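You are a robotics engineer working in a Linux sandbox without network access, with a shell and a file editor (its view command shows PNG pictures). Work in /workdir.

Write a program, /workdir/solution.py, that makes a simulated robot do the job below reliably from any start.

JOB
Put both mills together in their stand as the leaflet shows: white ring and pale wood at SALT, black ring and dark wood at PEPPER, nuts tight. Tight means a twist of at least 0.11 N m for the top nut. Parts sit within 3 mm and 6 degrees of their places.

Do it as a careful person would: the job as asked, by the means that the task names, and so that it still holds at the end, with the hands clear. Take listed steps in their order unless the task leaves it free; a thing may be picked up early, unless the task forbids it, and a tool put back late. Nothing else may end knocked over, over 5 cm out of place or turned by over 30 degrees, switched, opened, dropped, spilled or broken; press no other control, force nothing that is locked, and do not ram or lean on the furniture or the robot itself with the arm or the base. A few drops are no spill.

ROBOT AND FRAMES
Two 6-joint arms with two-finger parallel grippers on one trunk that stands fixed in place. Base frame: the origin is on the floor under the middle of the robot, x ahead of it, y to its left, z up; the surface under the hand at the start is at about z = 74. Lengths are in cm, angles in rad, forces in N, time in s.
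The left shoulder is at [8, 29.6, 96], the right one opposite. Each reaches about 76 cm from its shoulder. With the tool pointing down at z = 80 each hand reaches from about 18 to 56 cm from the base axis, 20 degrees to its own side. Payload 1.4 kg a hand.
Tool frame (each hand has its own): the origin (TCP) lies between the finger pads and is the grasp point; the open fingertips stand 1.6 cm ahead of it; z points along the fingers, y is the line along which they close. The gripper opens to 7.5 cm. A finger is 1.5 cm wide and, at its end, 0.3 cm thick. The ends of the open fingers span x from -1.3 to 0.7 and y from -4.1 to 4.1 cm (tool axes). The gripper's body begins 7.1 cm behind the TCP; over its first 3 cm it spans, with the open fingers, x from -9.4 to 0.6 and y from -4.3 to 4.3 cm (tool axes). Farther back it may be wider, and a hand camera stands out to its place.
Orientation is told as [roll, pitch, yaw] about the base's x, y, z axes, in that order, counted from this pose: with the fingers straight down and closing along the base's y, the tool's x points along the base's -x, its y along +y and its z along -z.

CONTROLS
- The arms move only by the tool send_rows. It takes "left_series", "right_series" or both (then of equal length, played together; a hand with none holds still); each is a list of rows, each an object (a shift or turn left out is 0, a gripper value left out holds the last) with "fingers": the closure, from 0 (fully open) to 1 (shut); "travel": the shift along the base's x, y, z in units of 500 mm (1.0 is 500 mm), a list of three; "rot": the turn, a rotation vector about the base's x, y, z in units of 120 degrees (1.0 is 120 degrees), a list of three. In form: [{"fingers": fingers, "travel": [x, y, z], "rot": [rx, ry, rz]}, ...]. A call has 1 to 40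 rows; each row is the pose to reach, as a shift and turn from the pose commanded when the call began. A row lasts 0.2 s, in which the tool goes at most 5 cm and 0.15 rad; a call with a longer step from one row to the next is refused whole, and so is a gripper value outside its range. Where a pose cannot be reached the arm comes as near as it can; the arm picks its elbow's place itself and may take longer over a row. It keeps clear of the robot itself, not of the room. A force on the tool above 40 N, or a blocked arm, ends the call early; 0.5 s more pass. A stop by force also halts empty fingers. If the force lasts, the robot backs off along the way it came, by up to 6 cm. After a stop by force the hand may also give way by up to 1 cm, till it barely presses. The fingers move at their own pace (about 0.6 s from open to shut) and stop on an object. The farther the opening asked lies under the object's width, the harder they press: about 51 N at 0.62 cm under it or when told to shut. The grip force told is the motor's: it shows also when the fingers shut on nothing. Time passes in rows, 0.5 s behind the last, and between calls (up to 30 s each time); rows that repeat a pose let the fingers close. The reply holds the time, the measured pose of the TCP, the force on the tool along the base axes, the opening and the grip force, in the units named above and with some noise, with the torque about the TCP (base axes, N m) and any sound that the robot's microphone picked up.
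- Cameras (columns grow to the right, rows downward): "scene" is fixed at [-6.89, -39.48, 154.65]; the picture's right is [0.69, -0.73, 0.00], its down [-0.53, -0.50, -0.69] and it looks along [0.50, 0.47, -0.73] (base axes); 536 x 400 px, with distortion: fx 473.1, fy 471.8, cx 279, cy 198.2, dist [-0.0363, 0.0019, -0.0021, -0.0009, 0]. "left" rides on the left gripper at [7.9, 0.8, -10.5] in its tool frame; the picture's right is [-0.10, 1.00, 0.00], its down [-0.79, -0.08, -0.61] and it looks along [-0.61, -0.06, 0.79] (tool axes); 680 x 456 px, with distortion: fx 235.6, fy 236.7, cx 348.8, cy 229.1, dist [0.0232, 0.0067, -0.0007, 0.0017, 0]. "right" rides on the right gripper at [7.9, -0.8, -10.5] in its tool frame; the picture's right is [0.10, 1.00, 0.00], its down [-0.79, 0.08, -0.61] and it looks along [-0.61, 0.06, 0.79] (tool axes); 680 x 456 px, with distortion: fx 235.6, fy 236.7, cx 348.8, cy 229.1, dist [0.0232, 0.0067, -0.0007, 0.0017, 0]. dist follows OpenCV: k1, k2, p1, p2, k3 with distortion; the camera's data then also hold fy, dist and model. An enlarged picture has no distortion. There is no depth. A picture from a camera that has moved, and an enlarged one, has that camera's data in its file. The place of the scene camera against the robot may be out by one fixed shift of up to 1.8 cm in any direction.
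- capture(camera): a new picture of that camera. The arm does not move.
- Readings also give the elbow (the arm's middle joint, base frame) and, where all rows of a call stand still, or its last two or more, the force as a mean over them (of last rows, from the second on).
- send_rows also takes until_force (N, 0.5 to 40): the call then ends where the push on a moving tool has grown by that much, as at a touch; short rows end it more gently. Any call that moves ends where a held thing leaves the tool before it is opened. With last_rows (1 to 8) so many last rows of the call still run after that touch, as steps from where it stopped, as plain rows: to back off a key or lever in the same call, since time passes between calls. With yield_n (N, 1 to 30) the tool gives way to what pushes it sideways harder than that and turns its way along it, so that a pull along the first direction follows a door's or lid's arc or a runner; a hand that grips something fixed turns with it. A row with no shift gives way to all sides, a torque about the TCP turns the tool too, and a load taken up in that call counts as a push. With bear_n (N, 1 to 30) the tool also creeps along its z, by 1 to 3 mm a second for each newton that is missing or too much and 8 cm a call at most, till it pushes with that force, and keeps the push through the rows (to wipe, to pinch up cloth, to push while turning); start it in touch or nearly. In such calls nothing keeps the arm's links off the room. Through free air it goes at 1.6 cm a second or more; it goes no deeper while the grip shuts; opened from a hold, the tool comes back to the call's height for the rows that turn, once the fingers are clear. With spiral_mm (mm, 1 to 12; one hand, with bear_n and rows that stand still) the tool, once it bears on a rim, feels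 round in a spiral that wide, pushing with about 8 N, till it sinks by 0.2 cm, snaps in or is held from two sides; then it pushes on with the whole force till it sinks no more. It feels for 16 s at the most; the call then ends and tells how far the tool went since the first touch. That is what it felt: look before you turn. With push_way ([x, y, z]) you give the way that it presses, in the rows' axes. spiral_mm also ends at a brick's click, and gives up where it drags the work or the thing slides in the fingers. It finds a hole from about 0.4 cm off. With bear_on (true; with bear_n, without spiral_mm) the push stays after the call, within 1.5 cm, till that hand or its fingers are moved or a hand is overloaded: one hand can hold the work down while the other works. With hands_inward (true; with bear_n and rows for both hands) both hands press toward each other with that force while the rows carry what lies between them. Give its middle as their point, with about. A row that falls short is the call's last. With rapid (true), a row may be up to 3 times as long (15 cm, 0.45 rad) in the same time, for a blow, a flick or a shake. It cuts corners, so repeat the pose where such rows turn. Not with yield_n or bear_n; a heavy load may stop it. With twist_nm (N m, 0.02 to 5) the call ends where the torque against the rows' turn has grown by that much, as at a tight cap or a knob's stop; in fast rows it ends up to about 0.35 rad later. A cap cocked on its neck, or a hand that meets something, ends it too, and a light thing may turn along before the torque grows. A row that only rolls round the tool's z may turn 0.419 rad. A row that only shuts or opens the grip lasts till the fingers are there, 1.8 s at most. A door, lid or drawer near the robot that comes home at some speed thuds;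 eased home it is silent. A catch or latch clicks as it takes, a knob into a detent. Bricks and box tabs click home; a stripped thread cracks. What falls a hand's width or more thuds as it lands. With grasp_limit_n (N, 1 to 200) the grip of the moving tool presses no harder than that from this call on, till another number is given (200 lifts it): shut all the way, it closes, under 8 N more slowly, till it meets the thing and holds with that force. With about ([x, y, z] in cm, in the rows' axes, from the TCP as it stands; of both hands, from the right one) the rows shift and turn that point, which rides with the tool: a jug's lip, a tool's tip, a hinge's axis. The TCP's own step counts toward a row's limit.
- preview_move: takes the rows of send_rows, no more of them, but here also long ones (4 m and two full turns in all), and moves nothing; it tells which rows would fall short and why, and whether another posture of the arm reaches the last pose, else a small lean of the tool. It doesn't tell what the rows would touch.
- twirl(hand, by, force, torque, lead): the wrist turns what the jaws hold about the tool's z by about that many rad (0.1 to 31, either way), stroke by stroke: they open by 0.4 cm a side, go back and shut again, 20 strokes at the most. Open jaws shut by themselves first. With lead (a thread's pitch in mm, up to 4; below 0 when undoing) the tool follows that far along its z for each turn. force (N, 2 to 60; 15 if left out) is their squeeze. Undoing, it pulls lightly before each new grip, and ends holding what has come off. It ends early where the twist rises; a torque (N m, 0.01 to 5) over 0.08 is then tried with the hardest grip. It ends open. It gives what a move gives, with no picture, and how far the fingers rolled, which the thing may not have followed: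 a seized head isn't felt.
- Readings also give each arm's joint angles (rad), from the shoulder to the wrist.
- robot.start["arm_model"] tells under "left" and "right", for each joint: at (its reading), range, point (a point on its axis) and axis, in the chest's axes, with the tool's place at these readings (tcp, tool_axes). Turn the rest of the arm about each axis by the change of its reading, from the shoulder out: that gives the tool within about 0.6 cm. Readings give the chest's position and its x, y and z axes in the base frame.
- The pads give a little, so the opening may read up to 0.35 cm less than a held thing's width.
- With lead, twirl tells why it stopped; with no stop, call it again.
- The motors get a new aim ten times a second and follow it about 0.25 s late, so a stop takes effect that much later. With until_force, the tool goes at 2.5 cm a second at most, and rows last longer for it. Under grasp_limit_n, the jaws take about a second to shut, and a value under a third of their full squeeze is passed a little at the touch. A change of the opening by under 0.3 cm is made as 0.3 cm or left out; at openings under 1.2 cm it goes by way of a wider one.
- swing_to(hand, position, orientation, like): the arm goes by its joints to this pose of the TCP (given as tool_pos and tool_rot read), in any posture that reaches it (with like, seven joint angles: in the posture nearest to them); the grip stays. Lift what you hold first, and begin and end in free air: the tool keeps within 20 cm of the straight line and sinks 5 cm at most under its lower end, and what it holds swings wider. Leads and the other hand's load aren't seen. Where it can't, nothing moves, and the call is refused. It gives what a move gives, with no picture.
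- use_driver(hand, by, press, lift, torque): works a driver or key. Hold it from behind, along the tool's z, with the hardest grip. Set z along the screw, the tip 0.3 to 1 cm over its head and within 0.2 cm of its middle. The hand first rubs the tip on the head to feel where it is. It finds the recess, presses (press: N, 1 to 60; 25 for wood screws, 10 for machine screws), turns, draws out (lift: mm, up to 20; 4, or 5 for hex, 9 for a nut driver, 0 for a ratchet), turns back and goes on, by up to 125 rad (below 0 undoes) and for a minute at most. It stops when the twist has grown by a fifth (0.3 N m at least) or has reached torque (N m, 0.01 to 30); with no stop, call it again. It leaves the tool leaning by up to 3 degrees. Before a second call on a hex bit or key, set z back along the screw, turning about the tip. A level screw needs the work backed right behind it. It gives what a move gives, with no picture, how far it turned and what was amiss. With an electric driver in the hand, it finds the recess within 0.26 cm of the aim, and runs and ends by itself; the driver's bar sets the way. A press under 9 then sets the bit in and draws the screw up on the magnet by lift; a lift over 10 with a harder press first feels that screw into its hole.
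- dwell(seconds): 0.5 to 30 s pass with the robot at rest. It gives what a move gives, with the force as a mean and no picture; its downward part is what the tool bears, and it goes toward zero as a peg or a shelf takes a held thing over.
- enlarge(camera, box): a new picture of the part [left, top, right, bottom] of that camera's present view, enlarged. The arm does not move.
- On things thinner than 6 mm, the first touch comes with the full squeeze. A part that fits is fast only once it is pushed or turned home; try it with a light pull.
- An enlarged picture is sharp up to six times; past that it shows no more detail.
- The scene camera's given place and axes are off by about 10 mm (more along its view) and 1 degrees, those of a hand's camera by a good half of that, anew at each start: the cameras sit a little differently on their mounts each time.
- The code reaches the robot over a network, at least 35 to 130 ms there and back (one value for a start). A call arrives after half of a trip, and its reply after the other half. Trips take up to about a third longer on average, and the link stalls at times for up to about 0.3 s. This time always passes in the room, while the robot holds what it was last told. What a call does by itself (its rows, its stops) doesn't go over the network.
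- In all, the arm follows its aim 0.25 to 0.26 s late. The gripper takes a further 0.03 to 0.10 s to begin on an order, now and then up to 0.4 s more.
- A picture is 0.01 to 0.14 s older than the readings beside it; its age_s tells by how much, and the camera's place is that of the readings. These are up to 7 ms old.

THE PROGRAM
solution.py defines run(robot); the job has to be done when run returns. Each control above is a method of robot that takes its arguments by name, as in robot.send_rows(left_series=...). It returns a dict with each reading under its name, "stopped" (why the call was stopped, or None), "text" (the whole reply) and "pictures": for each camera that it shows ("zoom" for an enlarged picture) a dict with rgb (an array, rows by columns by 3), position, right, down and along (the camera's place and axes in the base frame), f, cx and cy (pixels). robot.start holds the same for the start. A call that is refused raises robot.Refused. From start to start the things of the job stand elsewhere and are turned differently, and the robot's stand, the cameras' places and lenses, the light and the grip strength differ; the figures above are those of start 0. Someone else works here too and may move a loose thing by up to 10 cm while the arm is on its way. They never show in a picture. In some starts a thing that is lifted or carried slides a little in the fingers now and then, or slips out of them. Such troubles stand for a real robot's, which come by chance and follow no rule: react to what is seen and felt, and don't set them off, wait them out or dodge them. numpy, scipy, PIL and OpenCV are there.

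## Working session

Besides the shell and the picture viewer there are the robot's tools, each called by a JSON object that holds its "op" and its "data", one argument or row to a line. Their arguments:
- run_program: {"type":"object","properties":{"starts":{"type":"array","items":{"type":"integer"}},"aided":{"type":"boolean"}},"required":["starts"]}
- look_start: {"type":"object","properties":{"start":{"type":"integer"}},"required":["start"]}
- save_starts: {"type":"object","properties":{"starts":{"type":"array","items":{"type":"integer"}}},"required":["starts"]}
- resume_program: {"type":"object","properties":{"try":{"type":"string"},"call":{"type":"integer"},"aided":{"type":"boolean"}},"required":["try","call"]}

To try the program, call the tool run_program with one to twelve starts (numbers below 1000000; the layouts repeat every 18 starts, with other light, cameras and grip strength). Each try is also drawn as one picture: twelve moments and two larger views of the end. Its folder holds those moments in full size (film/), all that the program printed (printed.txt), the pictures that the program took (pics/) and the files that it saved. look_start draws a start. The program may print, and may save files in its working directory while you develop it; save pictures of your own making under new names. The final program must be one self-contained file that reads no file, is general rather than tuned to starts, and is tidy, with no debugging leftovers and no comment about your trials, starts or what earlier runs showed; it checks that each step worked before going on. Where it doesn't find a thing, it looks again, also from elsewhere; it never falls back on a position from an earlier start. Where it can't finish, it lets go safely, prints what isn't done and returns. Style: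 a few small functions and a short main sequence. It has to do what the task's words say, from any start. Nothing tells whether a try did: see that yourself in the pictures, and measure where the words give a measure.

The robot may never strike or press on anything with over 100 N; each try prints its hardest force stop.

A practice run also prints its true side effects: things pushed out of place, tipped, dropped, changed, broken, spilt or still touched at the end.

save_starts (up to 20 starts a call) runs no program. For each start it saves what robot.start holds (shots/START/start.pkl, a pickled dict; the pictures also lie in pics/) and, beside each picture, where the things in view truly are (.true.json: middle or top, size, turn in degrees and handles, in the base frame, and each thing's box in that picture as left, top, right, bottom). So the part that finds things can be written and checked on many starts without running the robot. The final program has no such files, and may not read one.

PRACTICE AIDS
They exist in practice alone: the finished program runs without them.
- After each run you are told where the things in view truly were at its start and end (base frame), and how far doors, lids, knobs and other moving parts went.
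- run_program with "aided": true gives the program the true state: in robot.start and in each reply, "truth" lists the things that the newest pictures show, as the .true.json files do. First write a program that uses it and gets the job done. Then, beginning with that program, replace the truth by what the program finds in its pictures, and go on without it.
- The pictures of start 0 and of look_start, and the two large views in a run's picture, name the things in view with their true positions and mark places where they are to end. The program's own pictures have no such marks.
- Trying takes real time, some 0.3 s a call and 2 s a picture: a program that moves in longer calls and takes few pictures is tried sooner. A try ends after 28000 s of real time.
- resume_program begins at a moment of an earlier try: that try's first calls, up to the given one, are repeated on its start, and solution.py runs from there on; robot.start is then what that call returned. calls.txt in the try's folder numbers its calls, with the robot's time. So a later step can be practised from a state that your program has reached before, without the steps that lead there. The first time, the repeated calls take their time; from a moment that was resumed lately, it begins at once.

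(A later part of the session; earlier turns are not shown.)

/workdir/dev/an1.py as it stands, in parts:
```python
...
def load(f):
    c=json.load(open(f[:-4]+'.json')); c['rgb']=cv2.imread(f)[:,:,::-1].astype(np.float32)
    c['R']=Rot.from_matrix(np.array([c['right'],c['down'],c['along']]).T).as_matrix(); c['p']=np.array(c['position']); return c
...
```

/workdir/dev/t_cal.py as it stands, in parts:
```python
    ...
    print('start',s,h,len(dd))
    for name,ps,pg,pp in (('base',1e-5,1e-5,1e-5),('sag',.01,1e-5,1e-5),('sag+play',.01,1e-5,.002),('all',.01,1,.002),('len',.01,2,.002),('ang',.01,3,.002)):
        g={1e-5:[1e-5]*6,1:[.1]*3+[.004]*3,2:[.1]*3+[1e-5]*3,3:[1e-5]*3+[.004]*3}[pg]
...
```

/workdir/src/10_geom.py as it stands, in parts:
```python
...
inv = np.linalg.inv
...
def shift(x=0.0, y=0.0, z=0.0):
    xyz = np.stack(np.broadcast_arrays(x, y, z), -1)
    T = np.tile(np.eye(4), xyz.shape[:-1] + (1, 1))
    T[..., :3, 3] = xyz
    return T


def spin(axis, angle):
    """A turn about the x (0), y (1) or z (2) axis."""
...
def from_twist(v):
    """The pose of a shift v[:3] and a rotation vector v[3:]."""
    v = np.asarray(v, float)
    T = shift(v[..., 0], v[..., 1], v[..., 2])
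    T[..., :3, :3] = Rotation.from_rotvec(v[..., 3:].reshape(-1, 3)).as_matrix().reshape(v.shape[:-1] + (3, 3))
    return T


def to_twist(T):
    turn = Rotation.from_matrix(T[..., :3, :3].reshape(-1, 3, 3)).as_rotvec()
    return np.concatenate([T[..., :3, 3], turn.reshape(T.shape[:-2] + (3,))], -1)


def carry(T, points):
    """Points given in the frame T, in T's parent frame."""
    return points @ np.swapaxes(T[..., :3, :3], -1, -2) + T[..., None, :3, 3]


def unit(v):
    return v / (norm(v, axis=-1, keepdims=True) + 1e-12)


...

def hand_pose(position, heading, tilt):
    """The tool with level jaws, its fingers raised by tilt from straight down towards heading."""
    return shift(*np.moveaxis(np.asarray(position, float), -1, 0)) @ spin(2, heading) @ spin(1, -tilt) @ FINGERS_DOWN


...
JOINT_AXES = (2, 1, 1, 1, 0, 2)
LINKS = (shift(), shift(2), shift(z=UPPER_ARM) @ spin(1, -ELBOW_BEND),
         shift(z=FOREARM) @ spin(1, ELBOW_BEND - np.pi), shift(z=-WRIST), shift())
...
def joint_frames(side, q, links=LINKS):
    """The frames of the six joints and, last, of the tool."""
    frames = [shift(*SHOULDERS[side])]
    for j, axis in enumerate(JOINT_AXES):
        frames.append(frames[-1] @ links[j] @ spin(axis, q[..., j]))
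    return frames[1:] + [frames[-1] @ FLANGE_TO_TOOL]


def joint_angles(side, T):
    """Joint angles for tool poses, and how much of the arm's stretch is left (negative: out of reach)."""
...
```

```bash
cd /workdir && python3 - <<'E'
s=open('dev/t_cal.py').read()
i=s.index("    for name,ps")
s=s[:i]+'''
    qm=q.mean(0)
    for name in ('sp','gain','quad','range','lin','cross'):
        on=lambda n,v:(v if name in n.split() else 1e-7)
        sd=np.r_[[.04]*6,[.5]*3,[.01]*3,.03,.03,.005,[.01]*6,[.002]*6,[on('gain quad',.03)]*6,[on('quad',.03)]*6,on('range',.01),[on('cross',.02)]*36]
        def res(z):
            x=z*sd
            dq=x[:6]+x[15:21]*lev+x[21:27]*P+x[27:33]*(q-qm)+x[33:39]*(q-qm)**2+(q-qm)@x[40:76].reshape(6,6)
            T=joint_frames(h,q+dq)[-1]
            if name=='lin':
                w=sum(F[j][:,:3,JOINT_AXES[j]]*dq[:,j:j+1] for j in range(6)); v=sum(np.cross(F[j][:,:3,JOINT_AXES[j]],Tr[:,:3,3]-F[j][:,:3,3])*dq[:,j:j+1] for j in range(6))
                T=Tr.copy(); T[:,:3,3]+=v; T[:,:3,:3]=Rotation.from_rotvec(w).as_matrix()@Tr[:,:3,:3]
            T=T@shift(7.9,0,-10.5)@from_twist(x[6:12])@shift(-7.9,0,10.5)
            Cm=T@inv(Tr)@C0
            Cs=S@from_twist([x[12],x[13],0,0,0,x[14]])@inv(S)@C
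            Cs[:,:3,3]+=(Cs[:,:3,3]-S[:3,3])*x[39]
            return to_twist(inv(Tr)@(Cs@inv(Cm))@Tr)
        W=np.array([.04]*3+[.0012]*3)
        r=least_squares(lambda z:np.r_[(res(z)/W).ravel(),z],np.zeros(len(sd)))
        x=r.x*sd; e=res(r.x)
        print(f'   {name:9s} cost {r.cost:6.1f} mm',e[:,:3].std(0)*10,'deg',np.degrees(e[:,3:].std(0)), *(('j',np.degrees(x[:6]),'gain%',x[27:33]*100) if name=='gain' else (x[39],) if name=='range' else ()))
'''
open('dev/t_cal2.py','w').write(s)
E
python3 dev/t_cal2.py
```

```text
start 0 left 11
   sp        cost   42.9 mm [0.23 0.25 0.19] deg [0.13 0.09 0.05]
   gain      cost   39.8 mm [0.21 0.23 0.17] deg [0.13 0.08 0.04] j [-0.76 -0.02  0.24 -0.4   2.76  3.32] gain% [ 0.16  0.31 -0.16  0.13  0.47 -0.24]
   quad      cost   39.5 mm [0.19 0.24 0.16] deg [0.13 0.08 0.04]
   range     cost   42.5 mm [0.24 0.23 0.18] deg [0.13 0.09 0.05] -0.0012115198525748428
   lin       cost   44.9 mm [0.23 0.26 0.19] deg [0.14 0.09 0.06]
   cross     cost    7.6 mm [0.08 0.09 0.08] deg [0.02 0.02 0.02]
start 0 right 11
   sp        cost  316.9 mm [0.88 1.43 1.23] deg [0.13 0.21 0.16]
   gain      cost  241.4 mm [0.65 0.89 1.27] deg [0.16 0.2  0.15] j [ 0.4   0.59 -3.26  2.27 -2.79  2.54] gain% [-2.46 -0.69  1.2   2.38 -0.21 -0.68]
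   quad      cost  204.7 mm [0.66 0.89 1.19] deg [0.15 0.17 0.12]
   range     cost  159.6 mm [0.69 0.55 1.17] deg [0.12 0.18 0.08] 0.024269310054474663
   lin       cost  313.9 mm [0.84 1.44 1.21] deg [0.14 0.21 0.16]
   cross     cost   26.8 mm [0.29 0.32 0.2 ] deg [0.05 0.05 0.02]
start 3 left 22
   sp        cost  116.6 mm [0.35 0.52 0.31] deg [0.14 0.06 0.11]
   gain      cost  102.8 mm [0.33 0.5  0.31] deg [0.13 0.06 0.09] j [-0.11 -0.34  0.34 -0.87  0.05  1.37] gain% [ 0.24  0.5  -0.09  0.19  0.71 -0.25]
   quad      cost   95.0 mm [0.33 0.45 0.32] deg [0.13 0.06 0.08]
   range     cost  115.0 mm [0.35 0.52 0.31] deg [0.13 0.06 0.11] -0.0016555099830698368
   lin       cost  116.7 mm [0.35 0.52 0.31] deg [0.14 0.06 0.11]
   cross     cost   45.0 mm [0.24 0.42 0.17] deg [0.06 0.05 0.06]
start 3 right 7
   sp        cost   22.3 mm [0.27 0.27 0.51] deg [0.07 0.05 0.05]
   gain      cost   18.5 mm [0.27 0.19 0.38] deg [0.08 0.04 0.05] j [ 0.48 -0.64  0.33 -1.04 -0.4   3.08] gain% [ 0.67 -0.87  0.23 -0.71  0.46 -0.07]
   quad      cost   13.5 mm [0.14 0.24 0.31] deg [0.05 0.04 0.02]
   range     cost   21.2 mm [0.28 0.23 0.48] deg [0.07 0.05 0.05] -0.002926440718912595
   lin       cost   23.1 mm [0.28 0.27 0.52] deg [0.08 0.05 0.05]
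   cross     cost    4.3 mm [0.08 0.08 0.11] deg [0.02 0.01 0.01]
start 5 left 19
   sp        cost  430.7 mm [0.97 1.27 1.02] deg [0.22 0.09 0.18]
   gain      cost  412.8 mm [0.96 1.25 0.99] deg [0.21 0.11 0.17] j [ 0.27 -0.18 -2.36  0.57  0.4  -3.3 ] gain% [ 0.03  0.35  0.42  1.9  -1.21  0.05]
   quad      cost  391.9 mm [0.8  1.3  0.96] deg [0.21 0.1  0.16]
   range     cost  425.6 mm [0.99 1.26 1.02] deg [0.22 0.09 0.18] 0.003526288310141768
   lin       cost  427.0 mm [0.96 1.27 1.01] deg [0.22 0.09 0.18]
   cross     cost  169.5 mm [0.54 0.82 0.82] deg [0.14 0.06 0.05]
start 5 right 10
   sp        cost  231.3 mm [1.09 1.3  1.11] deg [0.21 0.17 0.09]
   gain      cost  206.0 mm [1.03 0.9  1.12] deg [0.23 0.18 0.05] j [ 0.17 -0.23 -2.44  2.85 -0.7  -6.31] gain% [ 1.08  2.65  1.67  1.01 -2.04  0.31]
   quad      cost  199.0 mm [1.08 0.94 1.1 ] deg [0.22 0.16 0.05]
   range     cost  196.0 mm [0.98 0.81 1.13] deg [0.2  0.18 0.08] -0.014384630959353384
   lin       cost  238.5 mm [1.12 1.27 1.16] deg [0.22 0.18 0.09]
   cross     cost   63.8 mm [0.67 0.62 0.32] deg [0.1  0.09 0.01]
start 8 left 15
   sp        cost  411.8 mm [0.71 1.82 0.53] deg [0.25 0.17 0.14]
   gain      cost  369.1 mm [0.6  1.55 0.56] deg [0.25 0.18 0.16] j [ 0.81  1.52 -1.73  2.01 -1.43 -1.29] gain% [-1.85  0.3   0.33  0.77 -0.86 -0.01]
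   quad      cost  342.8 mm [0.62 1.3  0.72] deg [0.26 0.16 0.16]
   range     cost  336.3 mm [0.9  1.46 0.73] deg [0.24 0.15 0.11] 0.01400508945727695
   lin       cost  409.3 mm [0.71 1.82 0.52] deg [0.25 0.16 0.14]
   cross     cost  212.4 mm [0.57 1.19 0.27] deg [0.23 0.13 0.05]
start 8 right 11
   sp        cost  175.7 mm [1.01 0.97 0.73] deg [0.1  0.11 0.05]
   gain      cost  104.4 mm [0.55 0.59 0.66] deg [0.12 0.08 0.08] j [ 1.29 -1.29  3.15 -4.1  -0.33  3.04] gain% [ 1.25  0.06 -3.4  -1.35 -1.18  0.3 ]
   quad      cost  100.8 mm [0.44 0.5  0.69] deg [0.11 0.07 0.08]
   range     cost  131.5 mm [0.97 0.71 0.55] deg [0.1  0.13 0.05] -0.015381720759689752
   lin       cost  177.6 mm [1.03 0.97 0.73] deg [0.11 0.11 0.05]
   cross     cost   28.1 mm [0.3  0.19 0.28] deg [0.04 0.01 0.02]
```

```bash
cd /workdir && python3 - <<'E'
s=open('dev/t_cal.py').read()
i=s.index("    for name,ps")
s=s[:i]+'''
    qm=q.mean(0)
    for name in ('sp','base','baserot','links','tool','all'):
        on=lambda n,v:(v if name in n.split() else 1e-7)
        G=np.full((6,6),1e-7); G[0,:3]=on('base baserot all',2); G[0,3:]=on('baserot all',.03); G[1:5,:3]=on('links all',1); G[1:,3:]=on('all',.02)
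        sd=np.r_[[.06]*6,[.5+on('tool all',2)]*3,[.01+on('tool all',.05)]*3,.03,.03,.005,[.01]*6,[.002]*6,G.ravel()]
        def res(z):
            x=z*sd
            dq=x[:6]+x[15:21]*lev+x[21:27]*P
            T=joint_frames(h,q+dq,np.array(LINKS)@from_twist(x[27:].reshape(6,6)))[-1]
            T=T@shift(7.9,0,-10.5)@from_twist(x[6:12])@shift(-7.9,0,10.5)
            Cm=T@inv(Tr)@C0
            Cs=S@from_twist([x[12],x[13],0,0,0,x[14]])@inv(S)@C
            return to_twist(inv(Tr)@(Cs@inv(Cm))@Tr)
        W=np.array([.04]*3+[.0012]*3)
        r=least_squares(lambda z:np.r_[(res(z)/W).ravel(),z],np.zeros(len(sd)))
        x=r.x*sd; e=res(r.x)
        print(f'   {name:9s} cost {r.cost:6.1f} mm',e[:,:3].std(0)*10,'deg',np.degrees(e[:,3:].std(0)), *(('j',np.degrees(x[:6]),'base',x[27:30],np.degrees(x[30:33])) if 'base' in name else (x[27:].reshape(6,6)[1:5,:3].ravel(),) if name=='links' else (x[6:9],np.degrees(x[9:12])) if name=='tool' else ()))
'''
open('dev/t_cal2.py','w').write(s)
E
python3 dev/t_cal2.py
```

```text
start 0 left 11
   sp        cost   41.8 mm [0.23 0.25 0.19] deg [0.13 0.09 0.05]
   base      cost   37.7 mm [0.14 0.16 0.14] deg [0.13 0.09 0.06] j [-0.97  0.   -0.37  0.26  2.76  3.51] base [-0.11  0.23 -0.13] [-0. -0. -0.]
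   baserot   cost    9.8 mm [0.18 0.17 0.11] deg [0.04 0.03 0.02] j [-0.86  0.55 -0.12  0.06  2.73  3.62] base [-0.13  0.33 -0.03] [-0.19 -0.88 -0.22]
   links     cost   38.5 mm [0.18 0.29 0.11] deg [0.13 0.09 0.05] [-0.26 -0.02 -0.34  0.03 -0.02 -0.04  0.11 -0.02 -0.05  0.17 -0.02  0.18]
   tool      cost   40.5 mm [0.22 0.25 0.19] deg [0.13 0.09 0.05] [-0.19 -0.75 -0.44] [-0.48 -0.1  -1.58]
   all       cost    5.0 mm [0.09 0.14 0.11] deg [0.03 0.02 0.02]
start 0 right 11
   sp        cost  314.6 mm [0.88 1.43 1.23] deg [0.13 0.21 0.16]
   base      cost  107.4 mm [0.67 0.34 0.97] deg [0.1  0.14 0.1 ] j [ 0.59 -1.67 -1.04  3.54 -2.95  2.8 ] base [ 1.11  0.72 -0.23] [-0. -0. -0.]
   baserot   cost   23.6 mm [0.31 0.4  0.29] deg [0.05 0.04 0.05] j [ 0.37 -0.51  0.5   2.95 -2.1   2.53] base [ 1.15  0.54 -0.02] [-0.64 -0.71  0.09]
   links     cost  184.3 mm [0.89 1.05 0.84] deg [0.13 0.14 0.14] [ 1.81  0.09  0.9  -0.2   0.09  0.09  0.16  0.09  0.17 -0.43  0.09  1.15]
   tool      cost  314.0 mm [0.88 1.43 1.23] deg [0.13 0.21 0.16] [-0.39 -0.41  0.15] [-0.19 -0.14 -1.4 ]
   all       cost   14.4 mm [0.27 0.28 0.18] deg [0.05 0.04 0.04]
start 3 left 22
   sp        cost  116.4 mm [0.35 0.52 0.31] deg [0.14 0.06 0.11]
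   base      cost  109.8 mm [0.35 0.5  0.29] deg [0.13 0.05 0.11] j [ 0.24 -0.57  0.21 -0.58  0.05  1.42] base [-0.21 -0.27 -0.09] [ 0. -0.  0.]
   baserot   cost   65.0 mm [0.29 0.51 0.23] deg [0.08 0.05 0.07] j [ 0.16  0.    0.63 -0.67 -0.09  1.51] base [-0.17 -0.21  0.04] [-0.05 -0.74  0.04]
   links     cost  112.6 mm [0.31 0.54 0.3 ] deg [0.14 0.05 0.11] [-0.07 -0.01 -0.14 -0.06 -0.01  0.01 -0.05 -0.01  0.06  0.06 -0.01 -0.1 ]
   tool      cost  116.1 mm [0.35 0.52 0.31] deg [0.14 0.06 0.11] [-0.28 -0.18 -0.08] [-0.1  -0.22 -0.69]
   all       cost   61.5 mm [0.29 0.49 0.23] deg [0.08 0.05 0.07]
start 3 right 7
   sp        cost   21.6 mm [0.27 0.27 0.51] deg [0.07 0.05 0.05]
   base      cost   18.9 mm [0.32 0.19 0.49] deg [0.06 0.04 0.05] j [ 0.18  0.12 -0.27 -1.71 -0.32  3.23] base [-0.37  0.08  0.51] [ 0. -0.  0.]
   baserot   cost    5.7 mm [0.19 0.13 0.18] deg [0.03 0.02 0.02] j [ 0.11  0.35  0.38 -1.63  0.19  2.99] base [-0.3   0.02  0.19] [ 0.01 -0.9   0.03]
   links     cost   13.9 mm [0.25 0.15 0.44] deg [0.05 0.04 0.04] [ 0.03  0.08  0.47  0.19  0.08  0.1  -0.19  0.08 -0.08 -0.59  0.08  0.07]
   tool      cost   20.5 mm [0.27 0.27 0.5 ] deg [0.07 0.05 0.05] [ 0.5  -0.66 -0.02] [-0.   -0.38 -1.5 ]
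   all       cost    2.5 mm [0.1  0.09 0.16] deg [0.01 0.02 0.01]
start 5 left 19
   sp        cost  429.8 mm [0.97 1.27 1.02] deg [0.22 0.09 0.18]
   base      cost  370.0 mm [0.99 1.21 0.9 ] deg [0.2  0.11 0.17] j [ 1.05 -1.04 -1.61  1.75  0.49 -3.44] base [ 0.13 -0.81 -0.67] [ 0. -0.  0.]
   baserot   cost  302.6 mm [0.66 1.28 0.94] deg [0.2  0.08 0.12] j [ 0.72 -0.53 -0.29  1.31  0.01 -3.13] base [ 0.26 -0.59 -0.43] [ 0.07 -0.9   0.18]
   links     cost  305.9 mm [0.68 1.08 0.98] deg [0.19 0.11 0.16] [ 0.82 -0.21  0.16 -0.1  -0.21  0.02  0.08 -0.21  0.05 -0.31 -0.21  0.58]
   tool      cost  429.4 mm [0.97 1.27 1.02] deg [0.22 0.09 0.18] [ 0.08  0.24 -0.15] [ 0.02 -0.08  1.69]
   all       cost  188.7 mm [0.48 0.82 0.86] deg [0.15 0.08 0.09]
start 5 right 10
   sp        cost  228.7 mm [1.09 1.3  1.11] deg [0.21 0.17 0.09]
   base      cost  195.9 mm [1.05 0.75 1.01] deg [0.22 0.19 0.09] j [ 0.81 -0.45  0.54 -0.32 -0.9  -6.96] base [ 0.18 -0.43  2.02] [ 0. -0.  0.]
   baserot   cost  118.9 mm [0.94 0.83 0.68] deg [0.16 0.11 0.05] j [ 0.59  1.32  1.56 -0.42  0.01 -7.22] base [ 0.34 -0.6   1.75] [ 0.27 -1.95  0.15]
   links     cost  180.9 mm [0.98 0.75 0.86] deg [0.22 0.18 0.09] [ 0.71 -0.04  0.36 -0.13 -0.04  0.25 -0.   -0.04  0.06 -0.2  -0.04  1.4 ]
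   tool      cost  226.7 mm [1.09 1.3  1.11] deg [0.21 0.17 0.09] [-0.1   0.45  0.42] [-0.61 -0.06  3.35]
   all       cost   71.3 mm [0.6  0.7  0.46] deg [0.12 0.1  0.05]
start 8 left 15
   sp        cost  411.1 mm [0.71 1.82 0.53] deg [0.25 0.17 0.14]
   base      cost  307.6 mm [0.5  1.62 0.59] deg [0.25 0.16 0.11] j [-0.1  -0.06 -0.05  2.72 -1.43 -1.33] base [ 1.1   0.39 -0.58] [ 0. -0.  0.]
   baserot   cost  285.0 mm [0.56 1.61 0.42] deg [0.24 0.15 0.07] j [-0.08 -0.27 -0.43  2.79 -1.8  -1.22] base [ 1.17  0.49 -0.56] [ 0.37 -0.2  -0.02]
   links     cost  321.2 mm [0.64 1.58 0.44] deg [0.24 0.16 0.14] [ 0.57  0.11 -0.57  0.06  0.11  0.06  0.31  0.11  0.13  0.19  0.11  1.16]
   tool      cost  410.7 mm [0.71 1.82 0.53] deg [0.25 0.17 0.14] [0.09 0.14 0.07] [-0.43 -0.3   0.63]
   all       cost  221.0 mm [0.51 1.32 0.33] deg [0.23 0.15 0.06]
start 8 right 11
   sp        cost  173.3 mm [1.02 0.97 0.72] deg [0.1  0.11 0.05]
   base      cost   18.5 mm [0.24 0.25 0.34] deg [0.06 0.04 0.02] j [-0.07 -0.11 -0.62 -3.18 -0.58  3.01] base [-1.71  0.57 -0.09] [-0.  0.  0.]
   baserot   cost   18.3 mm [0.24 0.25 0.35] deg [0.06 0.04 0.02] j [-0.06 -0.11 -0.61 -3.19 -0.51  2.99] base [-1.71  0.55 -0.09] [-0.05 -0.06 -0.02]
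   links     cost   84.6 mm [0.64 0.98 0.44] deg [0.07 0.04 0.05] [-0.49  0.04 -0.23  0.01  0.04 -0.19 -0.45  0.04  0.39  0.1   0.04 -0.09]
   tool      cost  172.5 mm [1.02 0.97 0.72] deg [0.1  0.11 0.05] [ 0.2  -0.11  0.05] [-0.49 -0.24 -1.7 ]
   all       cost   12.5 mm [0.11 0.24 0.29] deg [0.05 0.03 0.02]
```

```bash
cd /workdir && python3 - <<'E'
s=open('dev/t_cal2.py').read()
s=s.replace("('sp','base','baserot','links','tool','all')","('baserot',)").replace("np.zeros(len(sd)))","np.zeros(len(sd)),loss='soft_l1')")
s+='''
        print('      sag',np.degrees(x[15:21]),'play',np.degrees(x[21:27]))
        if r.cost>40:
            for k,o in enumerate(dd):
                if abs(e[k]/W).max()>2: print('      ',k,q[k],'mm',e[k,:3]*10,'deg',np.degrees(e[k,3:]),round(o['med'],2),round(o['fr'],2),P[k],o['e'][h+'_tool_pos'],o['e']['pics']['zoom']['age_s'],o['e']['pics']['zoom']['f'])
'''
open('dev/t_cal3.py','w').write(s)
E
python3 dev/t_cal3.py | cut -c1-260; cat dev/e3.py
```

```text
start 0 left 11
   baserot   cost    8.5 mm [0.17 0.17 0.11] deg [0.04 0.03 0.02] j [-0.87  0.55 -0.16  0.07  2.73  3.63] base [-0.13  0.33 -0.03] [-0.19 -0.87 -0.21]
      sag [-0.   -0.3   0.18 -0.11 -0.52  0.  ] play [-0.14 -0.01 -0.01  0.   -0.01 -0.02]
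start 0 right 11
   baserot   cost   18.3 mm [0.3  0.41 0.28] deg [0.05 0.05 0.05] j [ 0.38 -0.51  0.48  2.94 -2.13  2.54] base [ 1.14  0.53 -0.06] [-0.6  -0.74  0.09]
      sag [-0.   -0.72 -0.17 -0.42  0.04  0.  ] play [-0.07 -0.01  0.   -0.02 -0.08 -0.02]
start 3 left 22
   baserot   cost   43.0 mm [0.28 0.53 0.23] deg [0.09 0.05 0.07] j [ 0.19 -0.02  0.63 -0.68 -0.09  1.48] base [-0.17 -0.22  0.04] [-0.03 -0.7   0.05]
      sag [-0.   -0.51  0.36 -0.36 -0.29 -0.  ] play [-0.11 -0.02 -0.01 -0.03 -0.05 -0.04]
       0 [-0.4   0.03  1.75  1.1  -0.12 -0.55] mm [ 0.73  0.47 -0.04] deg [-0.08  0.05 -0.15] 0.06 1.0 [ 0.16 -0.21  0.02 -0.47  0.44  0.26] [34.37, 18.4, 98.94] 0.031 702.8
       7 [-0.46  0.48  1.34  0.91 -0.09 -0.15] mm [ 0.19 -0.91 -0.05] deg [ 0.05 -0.09  0.09] 0.06 1.0 [-1.   -0.85  0.78 -0.84  0.5   0.61] [46.04, 9.26, 95.67] 0.038 473.9
       15 [-0.57  0.69  1.05  1.17  0.41  0.94] mm [-0.17  1.37  0.19] deg [-0.11  0.02  0.15] 0.07 0.99 [-1.    0.39 -0.03 -0.09  0.95  0.26] [47.34, 7.75, 94.07] 0.035 594.1
       18 [-0.59  0.49  1.22  1.41  0.05 -0.67] mm [-0.7   1.24  0.05] deg [-0.27 -0.1  -0.22] 0.08 1.0 [-1.   1.  -1.   1.  -0.6 -1. ] [38.34, 12.47, 97.93] 0.039 598.0
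start 3 right 7
   baserot   cost    5.2 mm [0.21 0.11 0.18] deg [0.03 0.02 0.02] j [ 0.11  0.38  0.44 -1.68  0.2   2.99] base [-0.3   0.02  0.22] [ 0.01 -0.92  0.03]
      sag [ 0.   -0.16 -0.2  -0.15 -0.48 -0.  ] play [-0.1   0.04 -0.02 -0.05 -0.   -0.04]
start 5 left 19
   baserot   cost   89.1 mm [0.33 1.35 1.23] deg [0.24 0.07 0.13] j [ 0.31  0.08  0.39  0.9  -0.2  -2.68] base [ 0.43 -0.18 -0.15] [ 0.13 -1.04  0.08]
      sag [-0.   -0.56 -0.06 -0.09 -0.9   0.  ] play [-0.14 -0.02 -0.03 -0.05 -0.01 -0.  ]
       12 [-0.51 -0.14  2.24  0.34 -0.03  0.05] mm [-0.13 -4.43  1.55] deg [-0.7  -0.06  0.47] 0.16 0.96 [-1. -1.  1. -1.  1.  1.] [35.85, 12.56, 93.61] 0.081 555.7
       13 [-0.67 -0.27  2.15  0.76 -0.12 -0.25] mm [-1.19 -3.79  5.21] deg [-0.79  0.22  0.27] 0.18 0.97 [-1.   -0.92 -1.    0.96 -0.95 -0.9 ] [27.4, 11.92, 96.59] 0.089 679.3
       18 [-0.75  0.36  1.45  1.06  0.35  0.89] mm [0.02 1.13 0.1 ] deg [ 0.13  0.03 -0.08] 0.07 0.99 [-0.91  0.73 -0.74  0.7   0.77  0.82] [37.11, 4.44, 96.57] 0.093 592.6
start 5 right 10
   baserot   cost   59.3 mm [1.35 0.67 0.65] deg [0.17 0.13 0.05] j [ 0.59  1.41  2.02 -0.86  0.02 -7.31] base [ 0.41 -0.76  1.81] [ 0.26 -1.75  0.15]
      sag [-0.   -0.53  0.05 -0.42 -0.91 -0.  ] play [-0.14 -0.06 -0.02  0.   -0.05 -0.05]
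       0 [ 0.71  0.27  1.42  1.16 -0.26 -0.53] mm [-0.18 -0.01  0.12] deg [-0.17  0.07 -0.02] 0.06 0.99 [-0.93 -0.89  0.72 -0.82 -1.   -1.  ] [35.66, -7.3, 100.54] 0.06 704.2
       1 [ 0.89  0.64  0.92  1.21 -0.18 -0.53] mm [-0.36  0.85 -0.28] deg [ 0.27  0.06 -0.05] 0.1 0.99 [-1.    0.98 -0.8   0.72 -0.85 -1.  ] [36.55, 6.26, 99.82] 0.067 618.1
       4 [ 0.47  0.19  1.62  1.01 -0.1  -0.36] mm [-1.05 -0.26  0.14] deg [ 0.11 -0.03 -0.02] 0.07 0.99 [-1.   -0.84  0.91 -0.83 -0.28 -1.  ] [38.1, -13.57, 97.66] 0.067 672.0
       5 [ 1.    0.39  1.3   1.01 -0.36 -0.73] mm [0.14 1.14 0.63] deg [ 0.32 -0.06 -0.03] 0.1 0.97 [ 1.    0.68 -0.63  0.5  -1.   -1.  ] [32.83, 5.58, 100.45] 0.086 646.8
       6 [0.5  0.23 1.6  1.01 0.44 0.98] mm [-4.13  0.12  0.74] deg [-0.01  0.39 -0.03] 0.13 0.96 [-0.68 -1.    1.   -1.    0.74  1.  ] [37.61, -8.29, 97.77] 0.065 659.4
       7 [ 0.67  0.03  1.76  0.87 -0.2  -0.32] mm [ 0.92 -0.26 -1.03] deg [-0.06 -0.06  0.05] 0.07 0.99 [ 1.   -0.59  0.68 -0.84 -1.   -1.  ] [34.69, -9.53, 99.68] 0.089 723.3
       8 [ 0.79  0.04  1.95  0.79 -0.48 -1.  ] mm [0.06 1.05 0.75] deg [0.08 0.02 0.04] 0.07 0.98 [ 1.    0.92  1.   -0.96 -1.   -1.  ] [33.14, -8.82, 94.77] 0.083 558.5
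       9 [ 0.86  0.19  1.59  0.91 -0.12 -0.3 ] mm [ 0.41 -1.11 -1.21] deg [-0.26 -0.06  0.08] 0.06 0.99 [ 1.  1. -1.  1.  1.  1.] [32.05, -0.79, 99.5] 0.09 710.5
start 8 left 15
   baserot   cost   63.5 mm [0.48 1.7  0.27] deg [0.28 0.14 0.06] j [-0.05 -0.05  0.2   2.25 -1.81 -1.29] base [ 1.21  0.48 -0.29] [ 0.13 -0.58 -0.01]
      sag [-0.   -0.4   0.09 -0.31 -0.23  0.  ] play [-0.16 -0.04 -0.01 -0.01 -0.07 -0.05]
       0 [-0.68  0.04  1.73  1.11 -0.12 -0.55] mm [ 0.71  1.02 -0.41] deg [-0.03  0.06 -0.14] 0.08 1.0 [-0.02  0.18 -0.32  0.14  0.    0.02] [30.35, 10.93, 99.02] 0.037 750.7
       4 [-0.25  0.72  0.86  1.12 -0.26 -0.41] mm [ 1.67 -6.5   0.63] deg [-1.06 -0.52  0.16] 0.18 0.96 [ 0.95  1.   -1.    0.5  -0.21 -0.19] [54.55, 15.17, 98.48] 0.047 582.1
       9 [-0.54  0.46  1.51  0.77  0.35  0.51] mm [-0.35  0.36  0.31] deg [ 0.19  0.03 -0.02] 0.07 0.99 [ 0.71 -1.    1.   -1.    0.02 -0.75] [46.02, 10.4, 92.42] 0.038 515.9
start 8 right 11
   baserot   cost   13.8 mm [0.23 0.24 0.4 ] deg [0.06 0.03 0.02] j [-0.07 -0.09 -0.55 -3.23 -0.46  3.01] base [-1.73  0.55 -0.09] [-0.03 -0.13 -0.02]
      sag [ 0.   -0.35 -0.11 -0.02 -0.46  0.  ] play [-0.15 -0.   -0.03 -0.04 -0.1  -0.04]
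def run(robot):
    x=X(robot); t0=time.time()
    L,Rr='left','right'
    T={}
    for t in robot.start['truth']: T.setdefault(t['name'].split()[-1],[]).append(t)
    S=np.array(T['stand'][0]['centre'])+[0,0,1]
    rng=np.random.default_rng(1)
    for h in (L,Rr):
        p0,R0=x.pose(h)
        hd=head(h,S); u=np.array([np.cos(hd),np.sin(hd),0]); v=np.array([-u[1],u[0],0]); dist=np.linalg.norm((S-AX[h])[:2])
        k=0
        while k<22:
            r=rng.uniform(25,min(dist+3,56)); a=hd+rng.uniform(-0.3,0.3); z=rng.uniform(93,101)
            p=AX[h]*[1,1,0]+[r*np.cos(a),r*np.sin(a),z]
            R=att(a+rng.uniform(-1.0,1.0),D(rng.uniform(-5,40)))@rz(rng.uniform(-.15,.15))
            c=p+R@[7.9,0,-10.5]
            if not ok(h,p,R) or c[2]<94: continue
            q=R.T@(S-c); zz=q@[-.61,0,.79]; dn=q@[-.79,0,-.61]
            if not(-0.72<dn/zz<-0.25 and abs(q[1]/zz)<0.7): continue
            k+=1
            x.go(h,p,R); x.note('dwell',robot.dwell(seconds=0.5))
            x.zoom_at(h,S,24)
        x.go(h,p0,R0,n=2)
    x.save(); print('real',time.time()-t0)
```

```bash
cd /workdir
cat > src/20_arm.py <<'E'


# ---------------------------------------------------------------- arms

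# The readings' errors: shift and turn of the arm's foot, six joint offsets, sag of four joints, and a shift
# and turn of the tool on its flange. ERROR_MEAN and ERROR_SPREAD are what is assumed before measuring.
ERROR_MEAN = np.r_[np.zeros(12), -0.007, 0, -0.004, -0.007, np.zeros(6)]
ERROR_SPREAD = np.r_[1.2, 1.2, 0.8, 0.012, 0.015, 0.003, 0.008, 0.008, 0.008, 0.05, 0.05, 0.06,
                     [0.004] * 4, [0.05] * 3, [0.005] * 3]
SHOULDER_PLAY = 0.0022
FULL_OPENING = 7.5


def true_pose(side, reading, errors, slack=0.0):
    """Where the tool is when the motors tell the pose reading; slack (-1 to 1) is the first joint's play."""
    q = joint_angles(side, reading)[0]
    frames = joint_frames(side, q)
    weight = (frames[5] @ shift(z=-8))[..., :3, 3]
    levers = np.stack([np.cross(frames[j][..., :3, JOINT_AXES[j]], weight - frames[j][..., :3, 3])[..., 2] / length
                       for j, length in ((1, 50), (2, 30), (3, 10), (4, 10))], -1)
    q = q + errors[6:12]
    q[..., 1:5] += errors[12:16] * levers
    q[..., 0] -= SHOULDER_PLAY * slack
    return joint_frames(side, q, (from_twist(errors[:6]),) + LINKS[1:])[-1] @ from_twist(errors[16:])


def displaced(T, step):
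    """T moved by step[:3] and turned about its own origin by step[3:], both in base axes."""
    moved = from_twist(step)
    moved[..., :3, :3] = moved[..., :3, :3] @ T[..., :3, :3]
    moved[..., :3, 3] += T[..., :3, 3]
    return moved


def displacement(start, end):
    step = to_twist(end @ inv(start))
    step[..., :3] = end[..., :3, 3] - start[..., :3, 3]
    return step


def straight(start, end, step=1.0, turn=0.06):
    """Poses along the straight way from start (left out) to end."""
    way = displacement(start, end)
    count = int(max(norm(way[:3]) / step, norm(way[3:]) / turn)) + 1
    return displaced(start, np.linspace(0, 1, count + 1)[1:, None] * way)


class Link:
    """The robot, with its newest readings."""

    def __init__(self, robot):
        self.robot, self.now = robot, dict(robot.start)

    def call(self, control, **arguments):
        reply = getattr(self.robot, control)(**arguments)
        self.now.update(reply)
        return reply


class Arm:
    """One arm with its camera. Poses are true poses, as far as the calibration knows them."""

    def __init__(self, link, side):
        self.link, self.side = link, side
        self.errors, self.slack = ERROR_MEAN.copy(), 0.0
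        self.lens = link.now["pictures"][side]
        self.given_mount = inv(self.reading) @ camera_pose(self.lens)
        self.mount = self.given_mount.copy()
        self.held = None

    def read(self, name):
        return self.link.now[f"{self.side}_{name}"]

    @property
    def reading(self):
        T = shift(*self.read("tool_pos"))
        T[:3, :3] = Rotation.from_euler("xyz", self.read("tool_rot")).as_matrix()
        return T @ FINGERS_DOWN

    @property
    def pose(self):
        return true_pose(self.side, self.reading, self.errors, self.slack)

    @property
    def width(self):
        return self.read("width")

    def as_read(self, poses):
        """What the motors tell when the tool is at these poses."""
        reading = poses
        for _ in range(3):
            reading = displaced(reading, displacement(true_pose(self.side, reading, self.errors, self.slack), poses))
        return reading

    def send(self, steps, fingers=None, **options):
        """Plays rows (shift and turn from the present aim); tells why they were stopped, if they were."""
        rows = [dict(travel=(s[:3] / 50).tolist(), rot=(s[3:] / rad(120)).tolist()) for s in steps]
        if fingers is not None:
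            rows = [dict(row, fingers=fingers) for row in rows]
        before = joint_angles(self.side, self.reading)[0][0]
        reply = self.link.call("send_rows", **{self.side + "_series": rows}, **options)
        turned = joint_angles(self.side, self.reading)[0][0] - before
        self.slack = float(np.clip(self.slack + turned / SHOULDER_PLAY, -1, 1))
        return reply["stopped"]

    def follow(self, poses, **options):
        """Goes through the poses, one row each."""
        readings = self.as_read(np.asarray(poses))
        for first in range(0, len(readings), 40):
            chunk = readings[first:first + 40]
            steps = displacement(self.reading, chunk)
            if max(norm(steps[0, :3]) / 4.8, norm(steps[0, 3:]) / 0.14) > 1:
                self.send(displacement(self.reading, straight(self.reading, chunk[0], 2.0, 0.1)), **options)
                steps = displacement(self.reading, chunk)
            stopped = self.send(steps, **options)
            if stopped:
                return stopped
        return None

    def move(self, target, within=None, step=1.5, **options):
        """Goes straight to the pose; with within, corrects until it is that near."""
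        for _ in range(5):
            stopped = self.follow(straight(self.pose, target, step), **options)
            off = displacement(self.pose, target)
            if stopped or within is None or max(norm(off[:2]), abs(off[2]) / 2, norm(off[3:]) * 8) < within:
                break
        return stopped

    def open_to(self, width):
        self.send(np.zeros((2, 6)), fingers=float(np.clip(1 - width / FULL_OPENING, 0, 1)))

    def grip(self, force):
        self.send(np.zeros((3, 6)), fingers=1.0, grasp_limit_n=force)

    def look(self, point=None, size=None):
        """A picture without distortion: of the whole view, or of a field size cm high round the point."""
        height, width = self.lens["rgb"].shape[:2]
        box = np.array([0.0, 0.0, width, height])
        if point is not None:
            x, y, z = carry(inv(self.pose @ self.mount), np.array([point]))[0]
            ray = np.array([x, y]) / max(z, 1.0)
            ray *= 1 + self.lens["dist"][0] * (ray @ ray) + self.lens["dist"][1] * (ray @ ray) ** 2
            share = np.clip(self.lens["f"] * size * norm([x, y, z]) / max(z, 1.0) ** 2 / height, 1 / 6, 1)
            half = share * box[2:] / 2
            middle = np.clip(self.lens["f"] * ray + [self.lens["cx"], self.lens["cy"]], half, box[2:] - half)
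            box = np.r_[middle - half, middle + half]
        picture = self.link.call("enlarge", camera=self.side, box=box.round(1).tolist())["pictures"]["zoom"]
        return View(picture, self.pose @ self.mount, self)
E
cat > src/30_vision.py <<'E'


# ---------------------------------------------------------------- fitting outlines to pictures

def camera_pose(picture):
    T = shift(*picture["position"])
    T[:3, :3] = Rotation.from_matrix(np.transpose([picture[k] for k in ("right", "down", "along")])).as_matrix()
    return T


def blur(image, sigma):
    return cv2.GaussianBlur(image, (0, 0), sigma)


def sample(image, pixels, outside=0.0):
    """The image at pixel positions (an array of rows x columns x 2), interpolated."""
    return cv2.remap(image, pixels.astype(np.float32), None, cv2.INTER_LINEAR, borderValue=(outside,) * 3)


class View:
    """A picture with the pose of its camera and of the hand that took it."""

    def __init__(self, picture, pose, arm=None):
        self.rgb = np.asarray(picture["rgb"], np.float32)
        self.f, self.centre = picture["f"], np.array([picture["cx"], picture["cy"]])
        self.pose, self.size = pose, np.array(self.rgb.shape[1::-1])
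        if arm:
            self.side, self.reading, self.slack = arm.side, arm.reading, arm.slack
            self.tool, self.width = arm.pose, arm.width
        red, green, blue = np.moveaxis(self.rgb, -1, 0)
        self.features = blur(np.dstack([(red + green + blue) / 3, 1.5 * (red - green), 0.7 * (green - blue)]), 0.8)

    @property
    def eye(self):
        return self.pose[:3, 3]

    def project(self, points):
        local = carry(inv(self.pose), points)
        return self.centre + self.f * local[..., :2] / np.maximum(local[..., 2:], 0.1)

    def rays(self, pixels):
        local = np.concatenate([(pixels - self.centre) / self.f, np.ones(pixels.shape[:-1] + (1,))], -1)
        return local @ self.pose[:3, :3].T

    def at_height(self, pixels, z):
        rays = self.rays(pixels)
        return self.eye + rays * ((z - self.eye[2]) / np.minimum(rays[..., 2], -1e-3))[..., None]

    def shows(self, pixels, border=4):
        return np.all((pixels > border) & (pixels < self.size - 1 - border), -1)

    def edge_field(self, tolerance):
        """Direction of the edges within the tolerance (pixels) as cosine and sine of twice their angle."""
        smooth = blur(self.features, 0.5 + tolerance / 4)
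        dy, dx = np.gradient(smooth, axis=(0, 1))
        xx, yy, xy = (blur((a * b).sum(-1), tolerance / 2) for a, b in ((dx, dx), (dy, dy), (dx, dy)))
        return np.dstack([xx - yy, 2 * xy]) / (xx + yy + (6 / (1 + tolerance / 2)) ** 2)[..., None]


class Trace:
    """The visible edges of a shape at the pose T in a view, and how they move with a small change of T."""

    def __init__(self, view, shape, T, hiders=()):
        eye = carry(inv(T), view.eye[None])[0]
        self.scale = view.f / max(carry(inv(view.pose) @ T, shape.middle[None])[0, 2], 1.0)
        points, tangents, brighter = shape.edges(eye, max(5 / self.scale, shape.spacing))
        world = carry(T, points)
        keep = view.shows(view.project(world))
        for hider, place in hiders:
            keep &= ~hider.hides(carry(inv(place), view.eye[None])[0], carry(inv(place), world), 0.12)
        self.visible = keep.mean() if len(keep) else 0.0
        points, tangents, brighter, world = points[keep], tangents[keep], brighter[keep], world[keep]
        self.pixels = view.project(world)

        def flow(direction):
            return (view.project(world + 1e-3 * direction @ T[:3, :3].T) - self.pixels) * 1e3

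        self.along = unit(flow(tangents))
        self.normals = self.along[:, ::-1] * [1, -1]
        self.polarity = np.sign(np.round((flow(brighter) * self.normals).sum(-1), 3))
        self.flows = np.stack([flow(a) for a in np.eye(3)] + [flow(np.cross(a, points)) for a in np.eye(3)], -1)
        self.slopes = np.einsum("nk,nkj->nj", self.normals, self.flows)

    def peaks(self, view, reach):
        """Edges across the trace within reach: their offsets in pixels and strengths from 0 to 1."""
        offsets = np.arange(-reach - 2, reach + 2.1)
        lines = self.pixels[:, None] + offsets[:, None] * self.normals[:, None]
        values = np.mean([sample(view.features, lines + k * self.along[:, None], np.nan) for k in (-1.5, 0, 1.5)], 0)
        change = np.nan_to_num(values[:, 2:] - values[:, :-2]) / 2
        power = norm(change, axis=-1)
        before, here, after = power[:, :-2], power[:, 1:-1], power[:, 2:]
        where = offsets[2:-2] + np.clip(0.5 * (before - after) / (before - 2 * here + after - 1e-6), -0.5, 0.5)
        proper = (here >= before) & (here > after) & (change[:, 1:-1, 0] * self.polarity[:, None] >= 0)
        return where, proper * here ** 2 / (here ** 2 + 2.0 ** 2)


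def seek(view, shape, T, cov, hiders):
    """Slides the shape's outline over the picture, as far as cov allows, to where it best meets edges."""
    trace = Trace(view, shape, T, hiders)
    if len(trace.pixels) < 12:
        return T, 0.0
    mean_flow = trace.flows.mean(0)
    spread = mean_flow @ cov @ mean_flow.T + np.eye(2)
    gain = cov @ mean_flow.T @ inv(spread)
    left = cov - gain @ mean_flow @ cov
    tolerance = float(np.clip(np.sqrt(np.einsum("ni,ij,nj->n", trace.slopes, left, trace.slopes).mean()), 1.5, 8))
    stride = int(max(1, tolerance // 2))
    rx, ry = (np.clip(3.5 * np.sqrt(np.diag(spread)), 4, 200) // stride * stride).astype(int)
    field = np.pad(view.edge_field(tolerance), ((ry, ry), (rx, rx), (0, 0)))
    score = 0.0
    for (u, v), (nx, ny) in zip(trace.pixels.round().astype(int), trace.normals):
        score = score + field[v:v + 2 * ry + 1:stride, u:u + 2 * rx + 1:stride] @ [nx * nx - ny * ny, 2 * nx * ny]
    shifts = np.dstack(np.meshgrid(np.arange(-rx, rx + 1, stride), np.arange(-ry, ry + 1, stride)))
    score = score / len(trace.pixels) - 0.004 * np.einsum("abi,ij,abj->ab", shifts, inv(spread), shifts)
    best = np.unravel_index(score.argmax(), score.shape)
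    return T @ from_twist(gain @ shifts[best]), tolerance


class Fit:
    """The pose of a shape that lays its outline on the picture's edges, starting from the pose T whose
    uncertainty (shift and turn in its own axes) is cov. quality is the share of the outline that was met."""

    def __init__(self, view, shape, T, cov, hiders=()):
        self.pose, self.cov, self.information, self.quality, self.visible = T, cov, np.zeros((6, 6)), 0.0, 0.0
        pose, tolerance = seek(view, shape, T, cov, hiders)
        for width in np.geomspace(max(1.5 * tolerance, 1.0), 0.8, 5):
            trace = Trace(view, shape, pose, hiders)
            if len(trace.pixels) < 12:
                return
            where, strength = trace.peaks(view, int(3 * width + 2))
            noise = max(width, 0.012 * trace.scale) ** 2 * max(1.0, len(where) / 60)
            before, step = to_twist(inv(T) @ pose), np.zeros(6)
            for _ in range(6):
                share = strength * np.exp(-0.5 * ((where - (trace.slopes @ step)[:, None]) / width) ** 2)
                share /= share.sum(1, keepdims=True) + 0.1
                information = (trace.slopes.T * share.sum(1)) @ trace.slopes / noise
                pull = trace.slopes.T @ (share * where).sum(1) / noise - inv(cov) @ before
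                step = np.linalg.solve(information + inv(cov), pull)
            pose = pose @ from_twist(step)
        near = abs(where - (trace.slopes @ step)[:, None]) < max(1.2, 0.025 * trace.scale)
        self.pose, self.information, self.cov = pose, information, inv(information + inv(cov))
        self.quality, self.visible = (strength * near).max(1).mean(), trace.visible


def spread(*deviations):
    return np.diag(np.square(np.hstack(deviations)))
E
cat > src/25_shapes.py <<'E'


# ---------------------------------------------------------------- shapes
# A shape tells its edges as seen from an eye in its own frame: points, their tangents and, where that is
# known, the direction in which the picture gets brighter.

def polyline(corners, spacing):
    """Points at about the spacing along a line through the corners, and their tangents."""
    corners = np.asarray(corners, float)
    steps = np.diff(corners, axis=0)
    length = np.r_[0, np.cumsum(norm(steps, axis=1))]
    count = max(1, int(length[-1] / spacing))
    at = (np.arange(count) + 0.5) * length[-1] / count
    piece = np.searchsorted(length, at) - 1
    tangents = unit(steps)[piece]
    return corners[piece] + tangents * (at - length[piece])[:, None], tangents


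def square(half, z, x=0.0):
    return np.array([[x + half * a, half * b, z] for a, b in ((1, 1), (-1, 1), (-1, -1), (1, -1), (1, 1))])


def joined(pieces):
    return tuple(np.concatenate(column) for column in zip(*pieces))


class StandShape:
    """The stand; its origin is the middle of its top, and SALT is at -x."""
    HALF, CORNER, SOCKET, SOCKET_HALF, PLATE, HEIGHT = (11.2, 5.2), 1.8, 5.8, 1.27, 0.9, 2.0
    middle, spacing = np.zeros(3), 0.25

    def edges(self, eye, spacing):
        angles = np.linspace(0, np.pi / 2, 9) + np.pi / 2 * np.arange(4)[:, None]
        centres = np.array([[1, 1], [-1, 1], [-1, -1], [1, -1]]) * np.subtract(self.HALF, self.CORNER)
        rim = (centres[:, None] + self.CORNER * np.dstack([np.cos(angles), np.sin(angles)])).reshape(-1, 2)
        points, tangents = polyline(np.c_[rim, np.zeros(len(rim))][np.r_[:len(rim), 0]], spacing)
        inward = np.cross(UP, tangents)
        pieces = [(points, tangents, inward)]
        facing = ((points - eye) * inward).sum(1) > 0.2 * eye[2]
        pieces.append((points[facing] - self.PLATE * UP, tangents[facing], inward[facing]))
        for x in (-self.SOCKET, self.SOCKET):
            points, tangents = polyline(square(self.SOCKET_HALF, 0, x), spacing / 1.5)
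            pieces.append((points, tangents, np.cross(tangents, UP)))
        return joined(pieces)


STAND = StandShape()
E
cat > dev/lib.py <<'E'
import glob,json,pickle,sys,os,time
for f in sorted(glob.glob('/workdir/src/*.py')): exec(compile(open(f).read(),f,'exec'))
np.set_printoptions(precision=2, suppress=True, linewidth=220)
def load_pic(f):
    c=json.load(open(f[:-4]+'.json')); c['rgb']=cv2.imread(f)[:,:,::-1]; return c
def load_view(f,pose=None):
    c=load_pic(f); return View(c,camera_pose(c) if pose is None else pose)
def draw(view,items,z=1):
    im=cv2.resize(view.rgb.astype(np.uint8)[:,:,::-1].copy(),None,fx=z,fy=z,interpolation=cv2.INTER_CUBIC)
    for shape,T,col,*h in items:
        tr=Trace(view,shape,T,h[0] if h else ())
        for u,v in tr.pixels: cv2.circle(im,(int(((u+.5)*z-.5)*16),int(((v+.5)*z-.5)*16)),14,col,-1,cv2.LINE_AA,4)
    return im
def label(im,t):
    for k,l in enumerate(t.split('\n')):
        cv2.putText(im,l,(4,16+18*k),0,0.55,(0,0,0),3,cv2.LINE_AA); cv2.putText(im,l,(4,16+18*k),0,0.55,(0,255,255),1,cv2.LINE_AA)
    return im
def sheet(ims,out,cols=3,scale=1.0):
    ims=[cv2.resize(i,None,fx=scale,fy=scale,interpolation=cv2.INTER_AREA) if scale!=1 else i for i in ims]
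    h=max(i.shape[0] for i in ims); w=max(i.shape[1] for i in ims); rows=-(-len(ims)//cols)
    S=np.zeros((rows*h,cols*w,3),np.uint8)
    for k,i in enumerate(ims): S[k//cols*h:k//cols*h+i.shape[0],k%cols*w:k%cols*w+i.shape[1]]=i
    cv2.imwrite(out,S)
E
cat > dev/t_stand.py <<'E'
exec(open('/workdir/dev/lib.py').read())
def rp(e,h):
    T=shift(*e[h+'_tool_pos']); T[:3,:3]=Rotation.from_euler('xyz',e[h+'_tool_rot']).as_matrix(); return T@FINGERS_DOWN
ims=[]
for s in (0,3,5,8):
    run=f'/workdir/runs/005_start{s}'; log=pickle.load(open(run+'/log.pkl','rb'))
    st=[t for e in log for t in (e.get('truth') or []) if 'stand' in t['name']][0]
    S=shift(*st['centre'])@shift(z=1)@spin(2,rad(st['yaw'])); files=sorted(glob.glob(run+'/pics/*_zoom.png')); out=[]
    slack={'left':0,'right':0}; last={}
    t0=time.time()
    for e in log:
        for h in slack:
            q=joint_angles(h,rp(e,h))[0][0]; slack[h]=np.clip(slack[h]+(q-last.get(h,q))/SHOULDER_PLAY,-1,1); last[h]=q
        if e['kind']!='zoom': continue
        f=files.pop(0); v=load_view(f); h=e['cam']
        # prior: camera turn about the hand
        A=inv(S)@rp(e,h); J=np.stack([to_twist(A@from_twist(d*1e-4)@inv(A))*1e4 for d in np.eye(6)],-1)
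        cov=J@spread([.5]*3,.035,.035,.05)@J.T
        r=Fit(v,STAND,S,cov)
        r=Fit(v,STAND,r.pose,spread([.2]*3,[.02]*3))
        out.append(dict(side=h,reading=rp(e,h),slack=slack[h],cam=v.pose,pose=r.pose,info=r.information,q=r.quality,vis=r.visible,f=f))
        if r.quality<0.75 and len(ims)<9: ims.append(label(draw(v,[(STAND,r.pose,(0,0,255))]),f'{f[-25:]} {r.quality:.2f}'))
    print(s,time.time()-t0,np.array([o['q'] for o in out]))
    pickle.dump((S,out),open(run+'/fit2.pkl','wb'))
if ims: sheet(ims,'/workdir/tmp/a.png',3,0.75)
E
python3 dev/t_stand.py
```

```text
0 4.543914318084717 [0.82 0.82 0.83 0.83 0.62 0.66 0.8  0.77 0.73 0.81 0.84 0.82 0.82 0.83 0.84 0.58 0.79 0.79 0.84 0.82 0.74 0.83 0.7  0.66 0.82 0.8  0.64 0.77 0.84 0.69 0.78 0.75 0.59 0.8  0.82 0.45 0.81 0.8  0.78 0.63 0.77 0.8  0.8
 0.71]
3 4.427035093307495 [0.81 0.76 0.83 0.77 0.75 0.78 0.83 0.82 0.77 0.77 0.78 0.78 0.78 0.74 0.77 0.87 0.78 0.82 0.8  0.8  0.79 0.79 0.63 0.73 0.81 0.62 0.79 0.82 0.69 0.62 0.68 0.7  0.74 0.73 0.83 0.85 0.65 0.59 0.76 0.85 0.76 0.73 0.71
 0.83]
5 4.2460832595825195 [0.81 0.77 0.88 0.8  0.73 0.76 0.81 0.72 0.79 0.8  0.79 0.78 0.84 0.85 0.76 0.83 0.77 0.78 0.81 0.82 0.76 0.78 0.81 0.83 0.81 0.76 0.83 0.81 0.61 0.83 0.83 0.82 0.82 0.82 0.8  0.64 0.76 0.84 0.79 0.73 0.83 0.8  0.83
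 0.78]
8 4.446238279342651 [0.81 0.84 0.76 0.79 0.84 0.81 0.81 0.76 0.82 0.82 0.72 0.73 0.78 0.81 0.8  0.84 0.82 0.87 0.76 0.8  0.8  0.75 0.8  0.76 0.8  0.72 0.78 0.62 0.88 0.78 0.86 0.87 0.75 0.74 0.79 0.78 0.8  0.87 0.77 0.71 0.79 0.72 0.81
 0.82]
```

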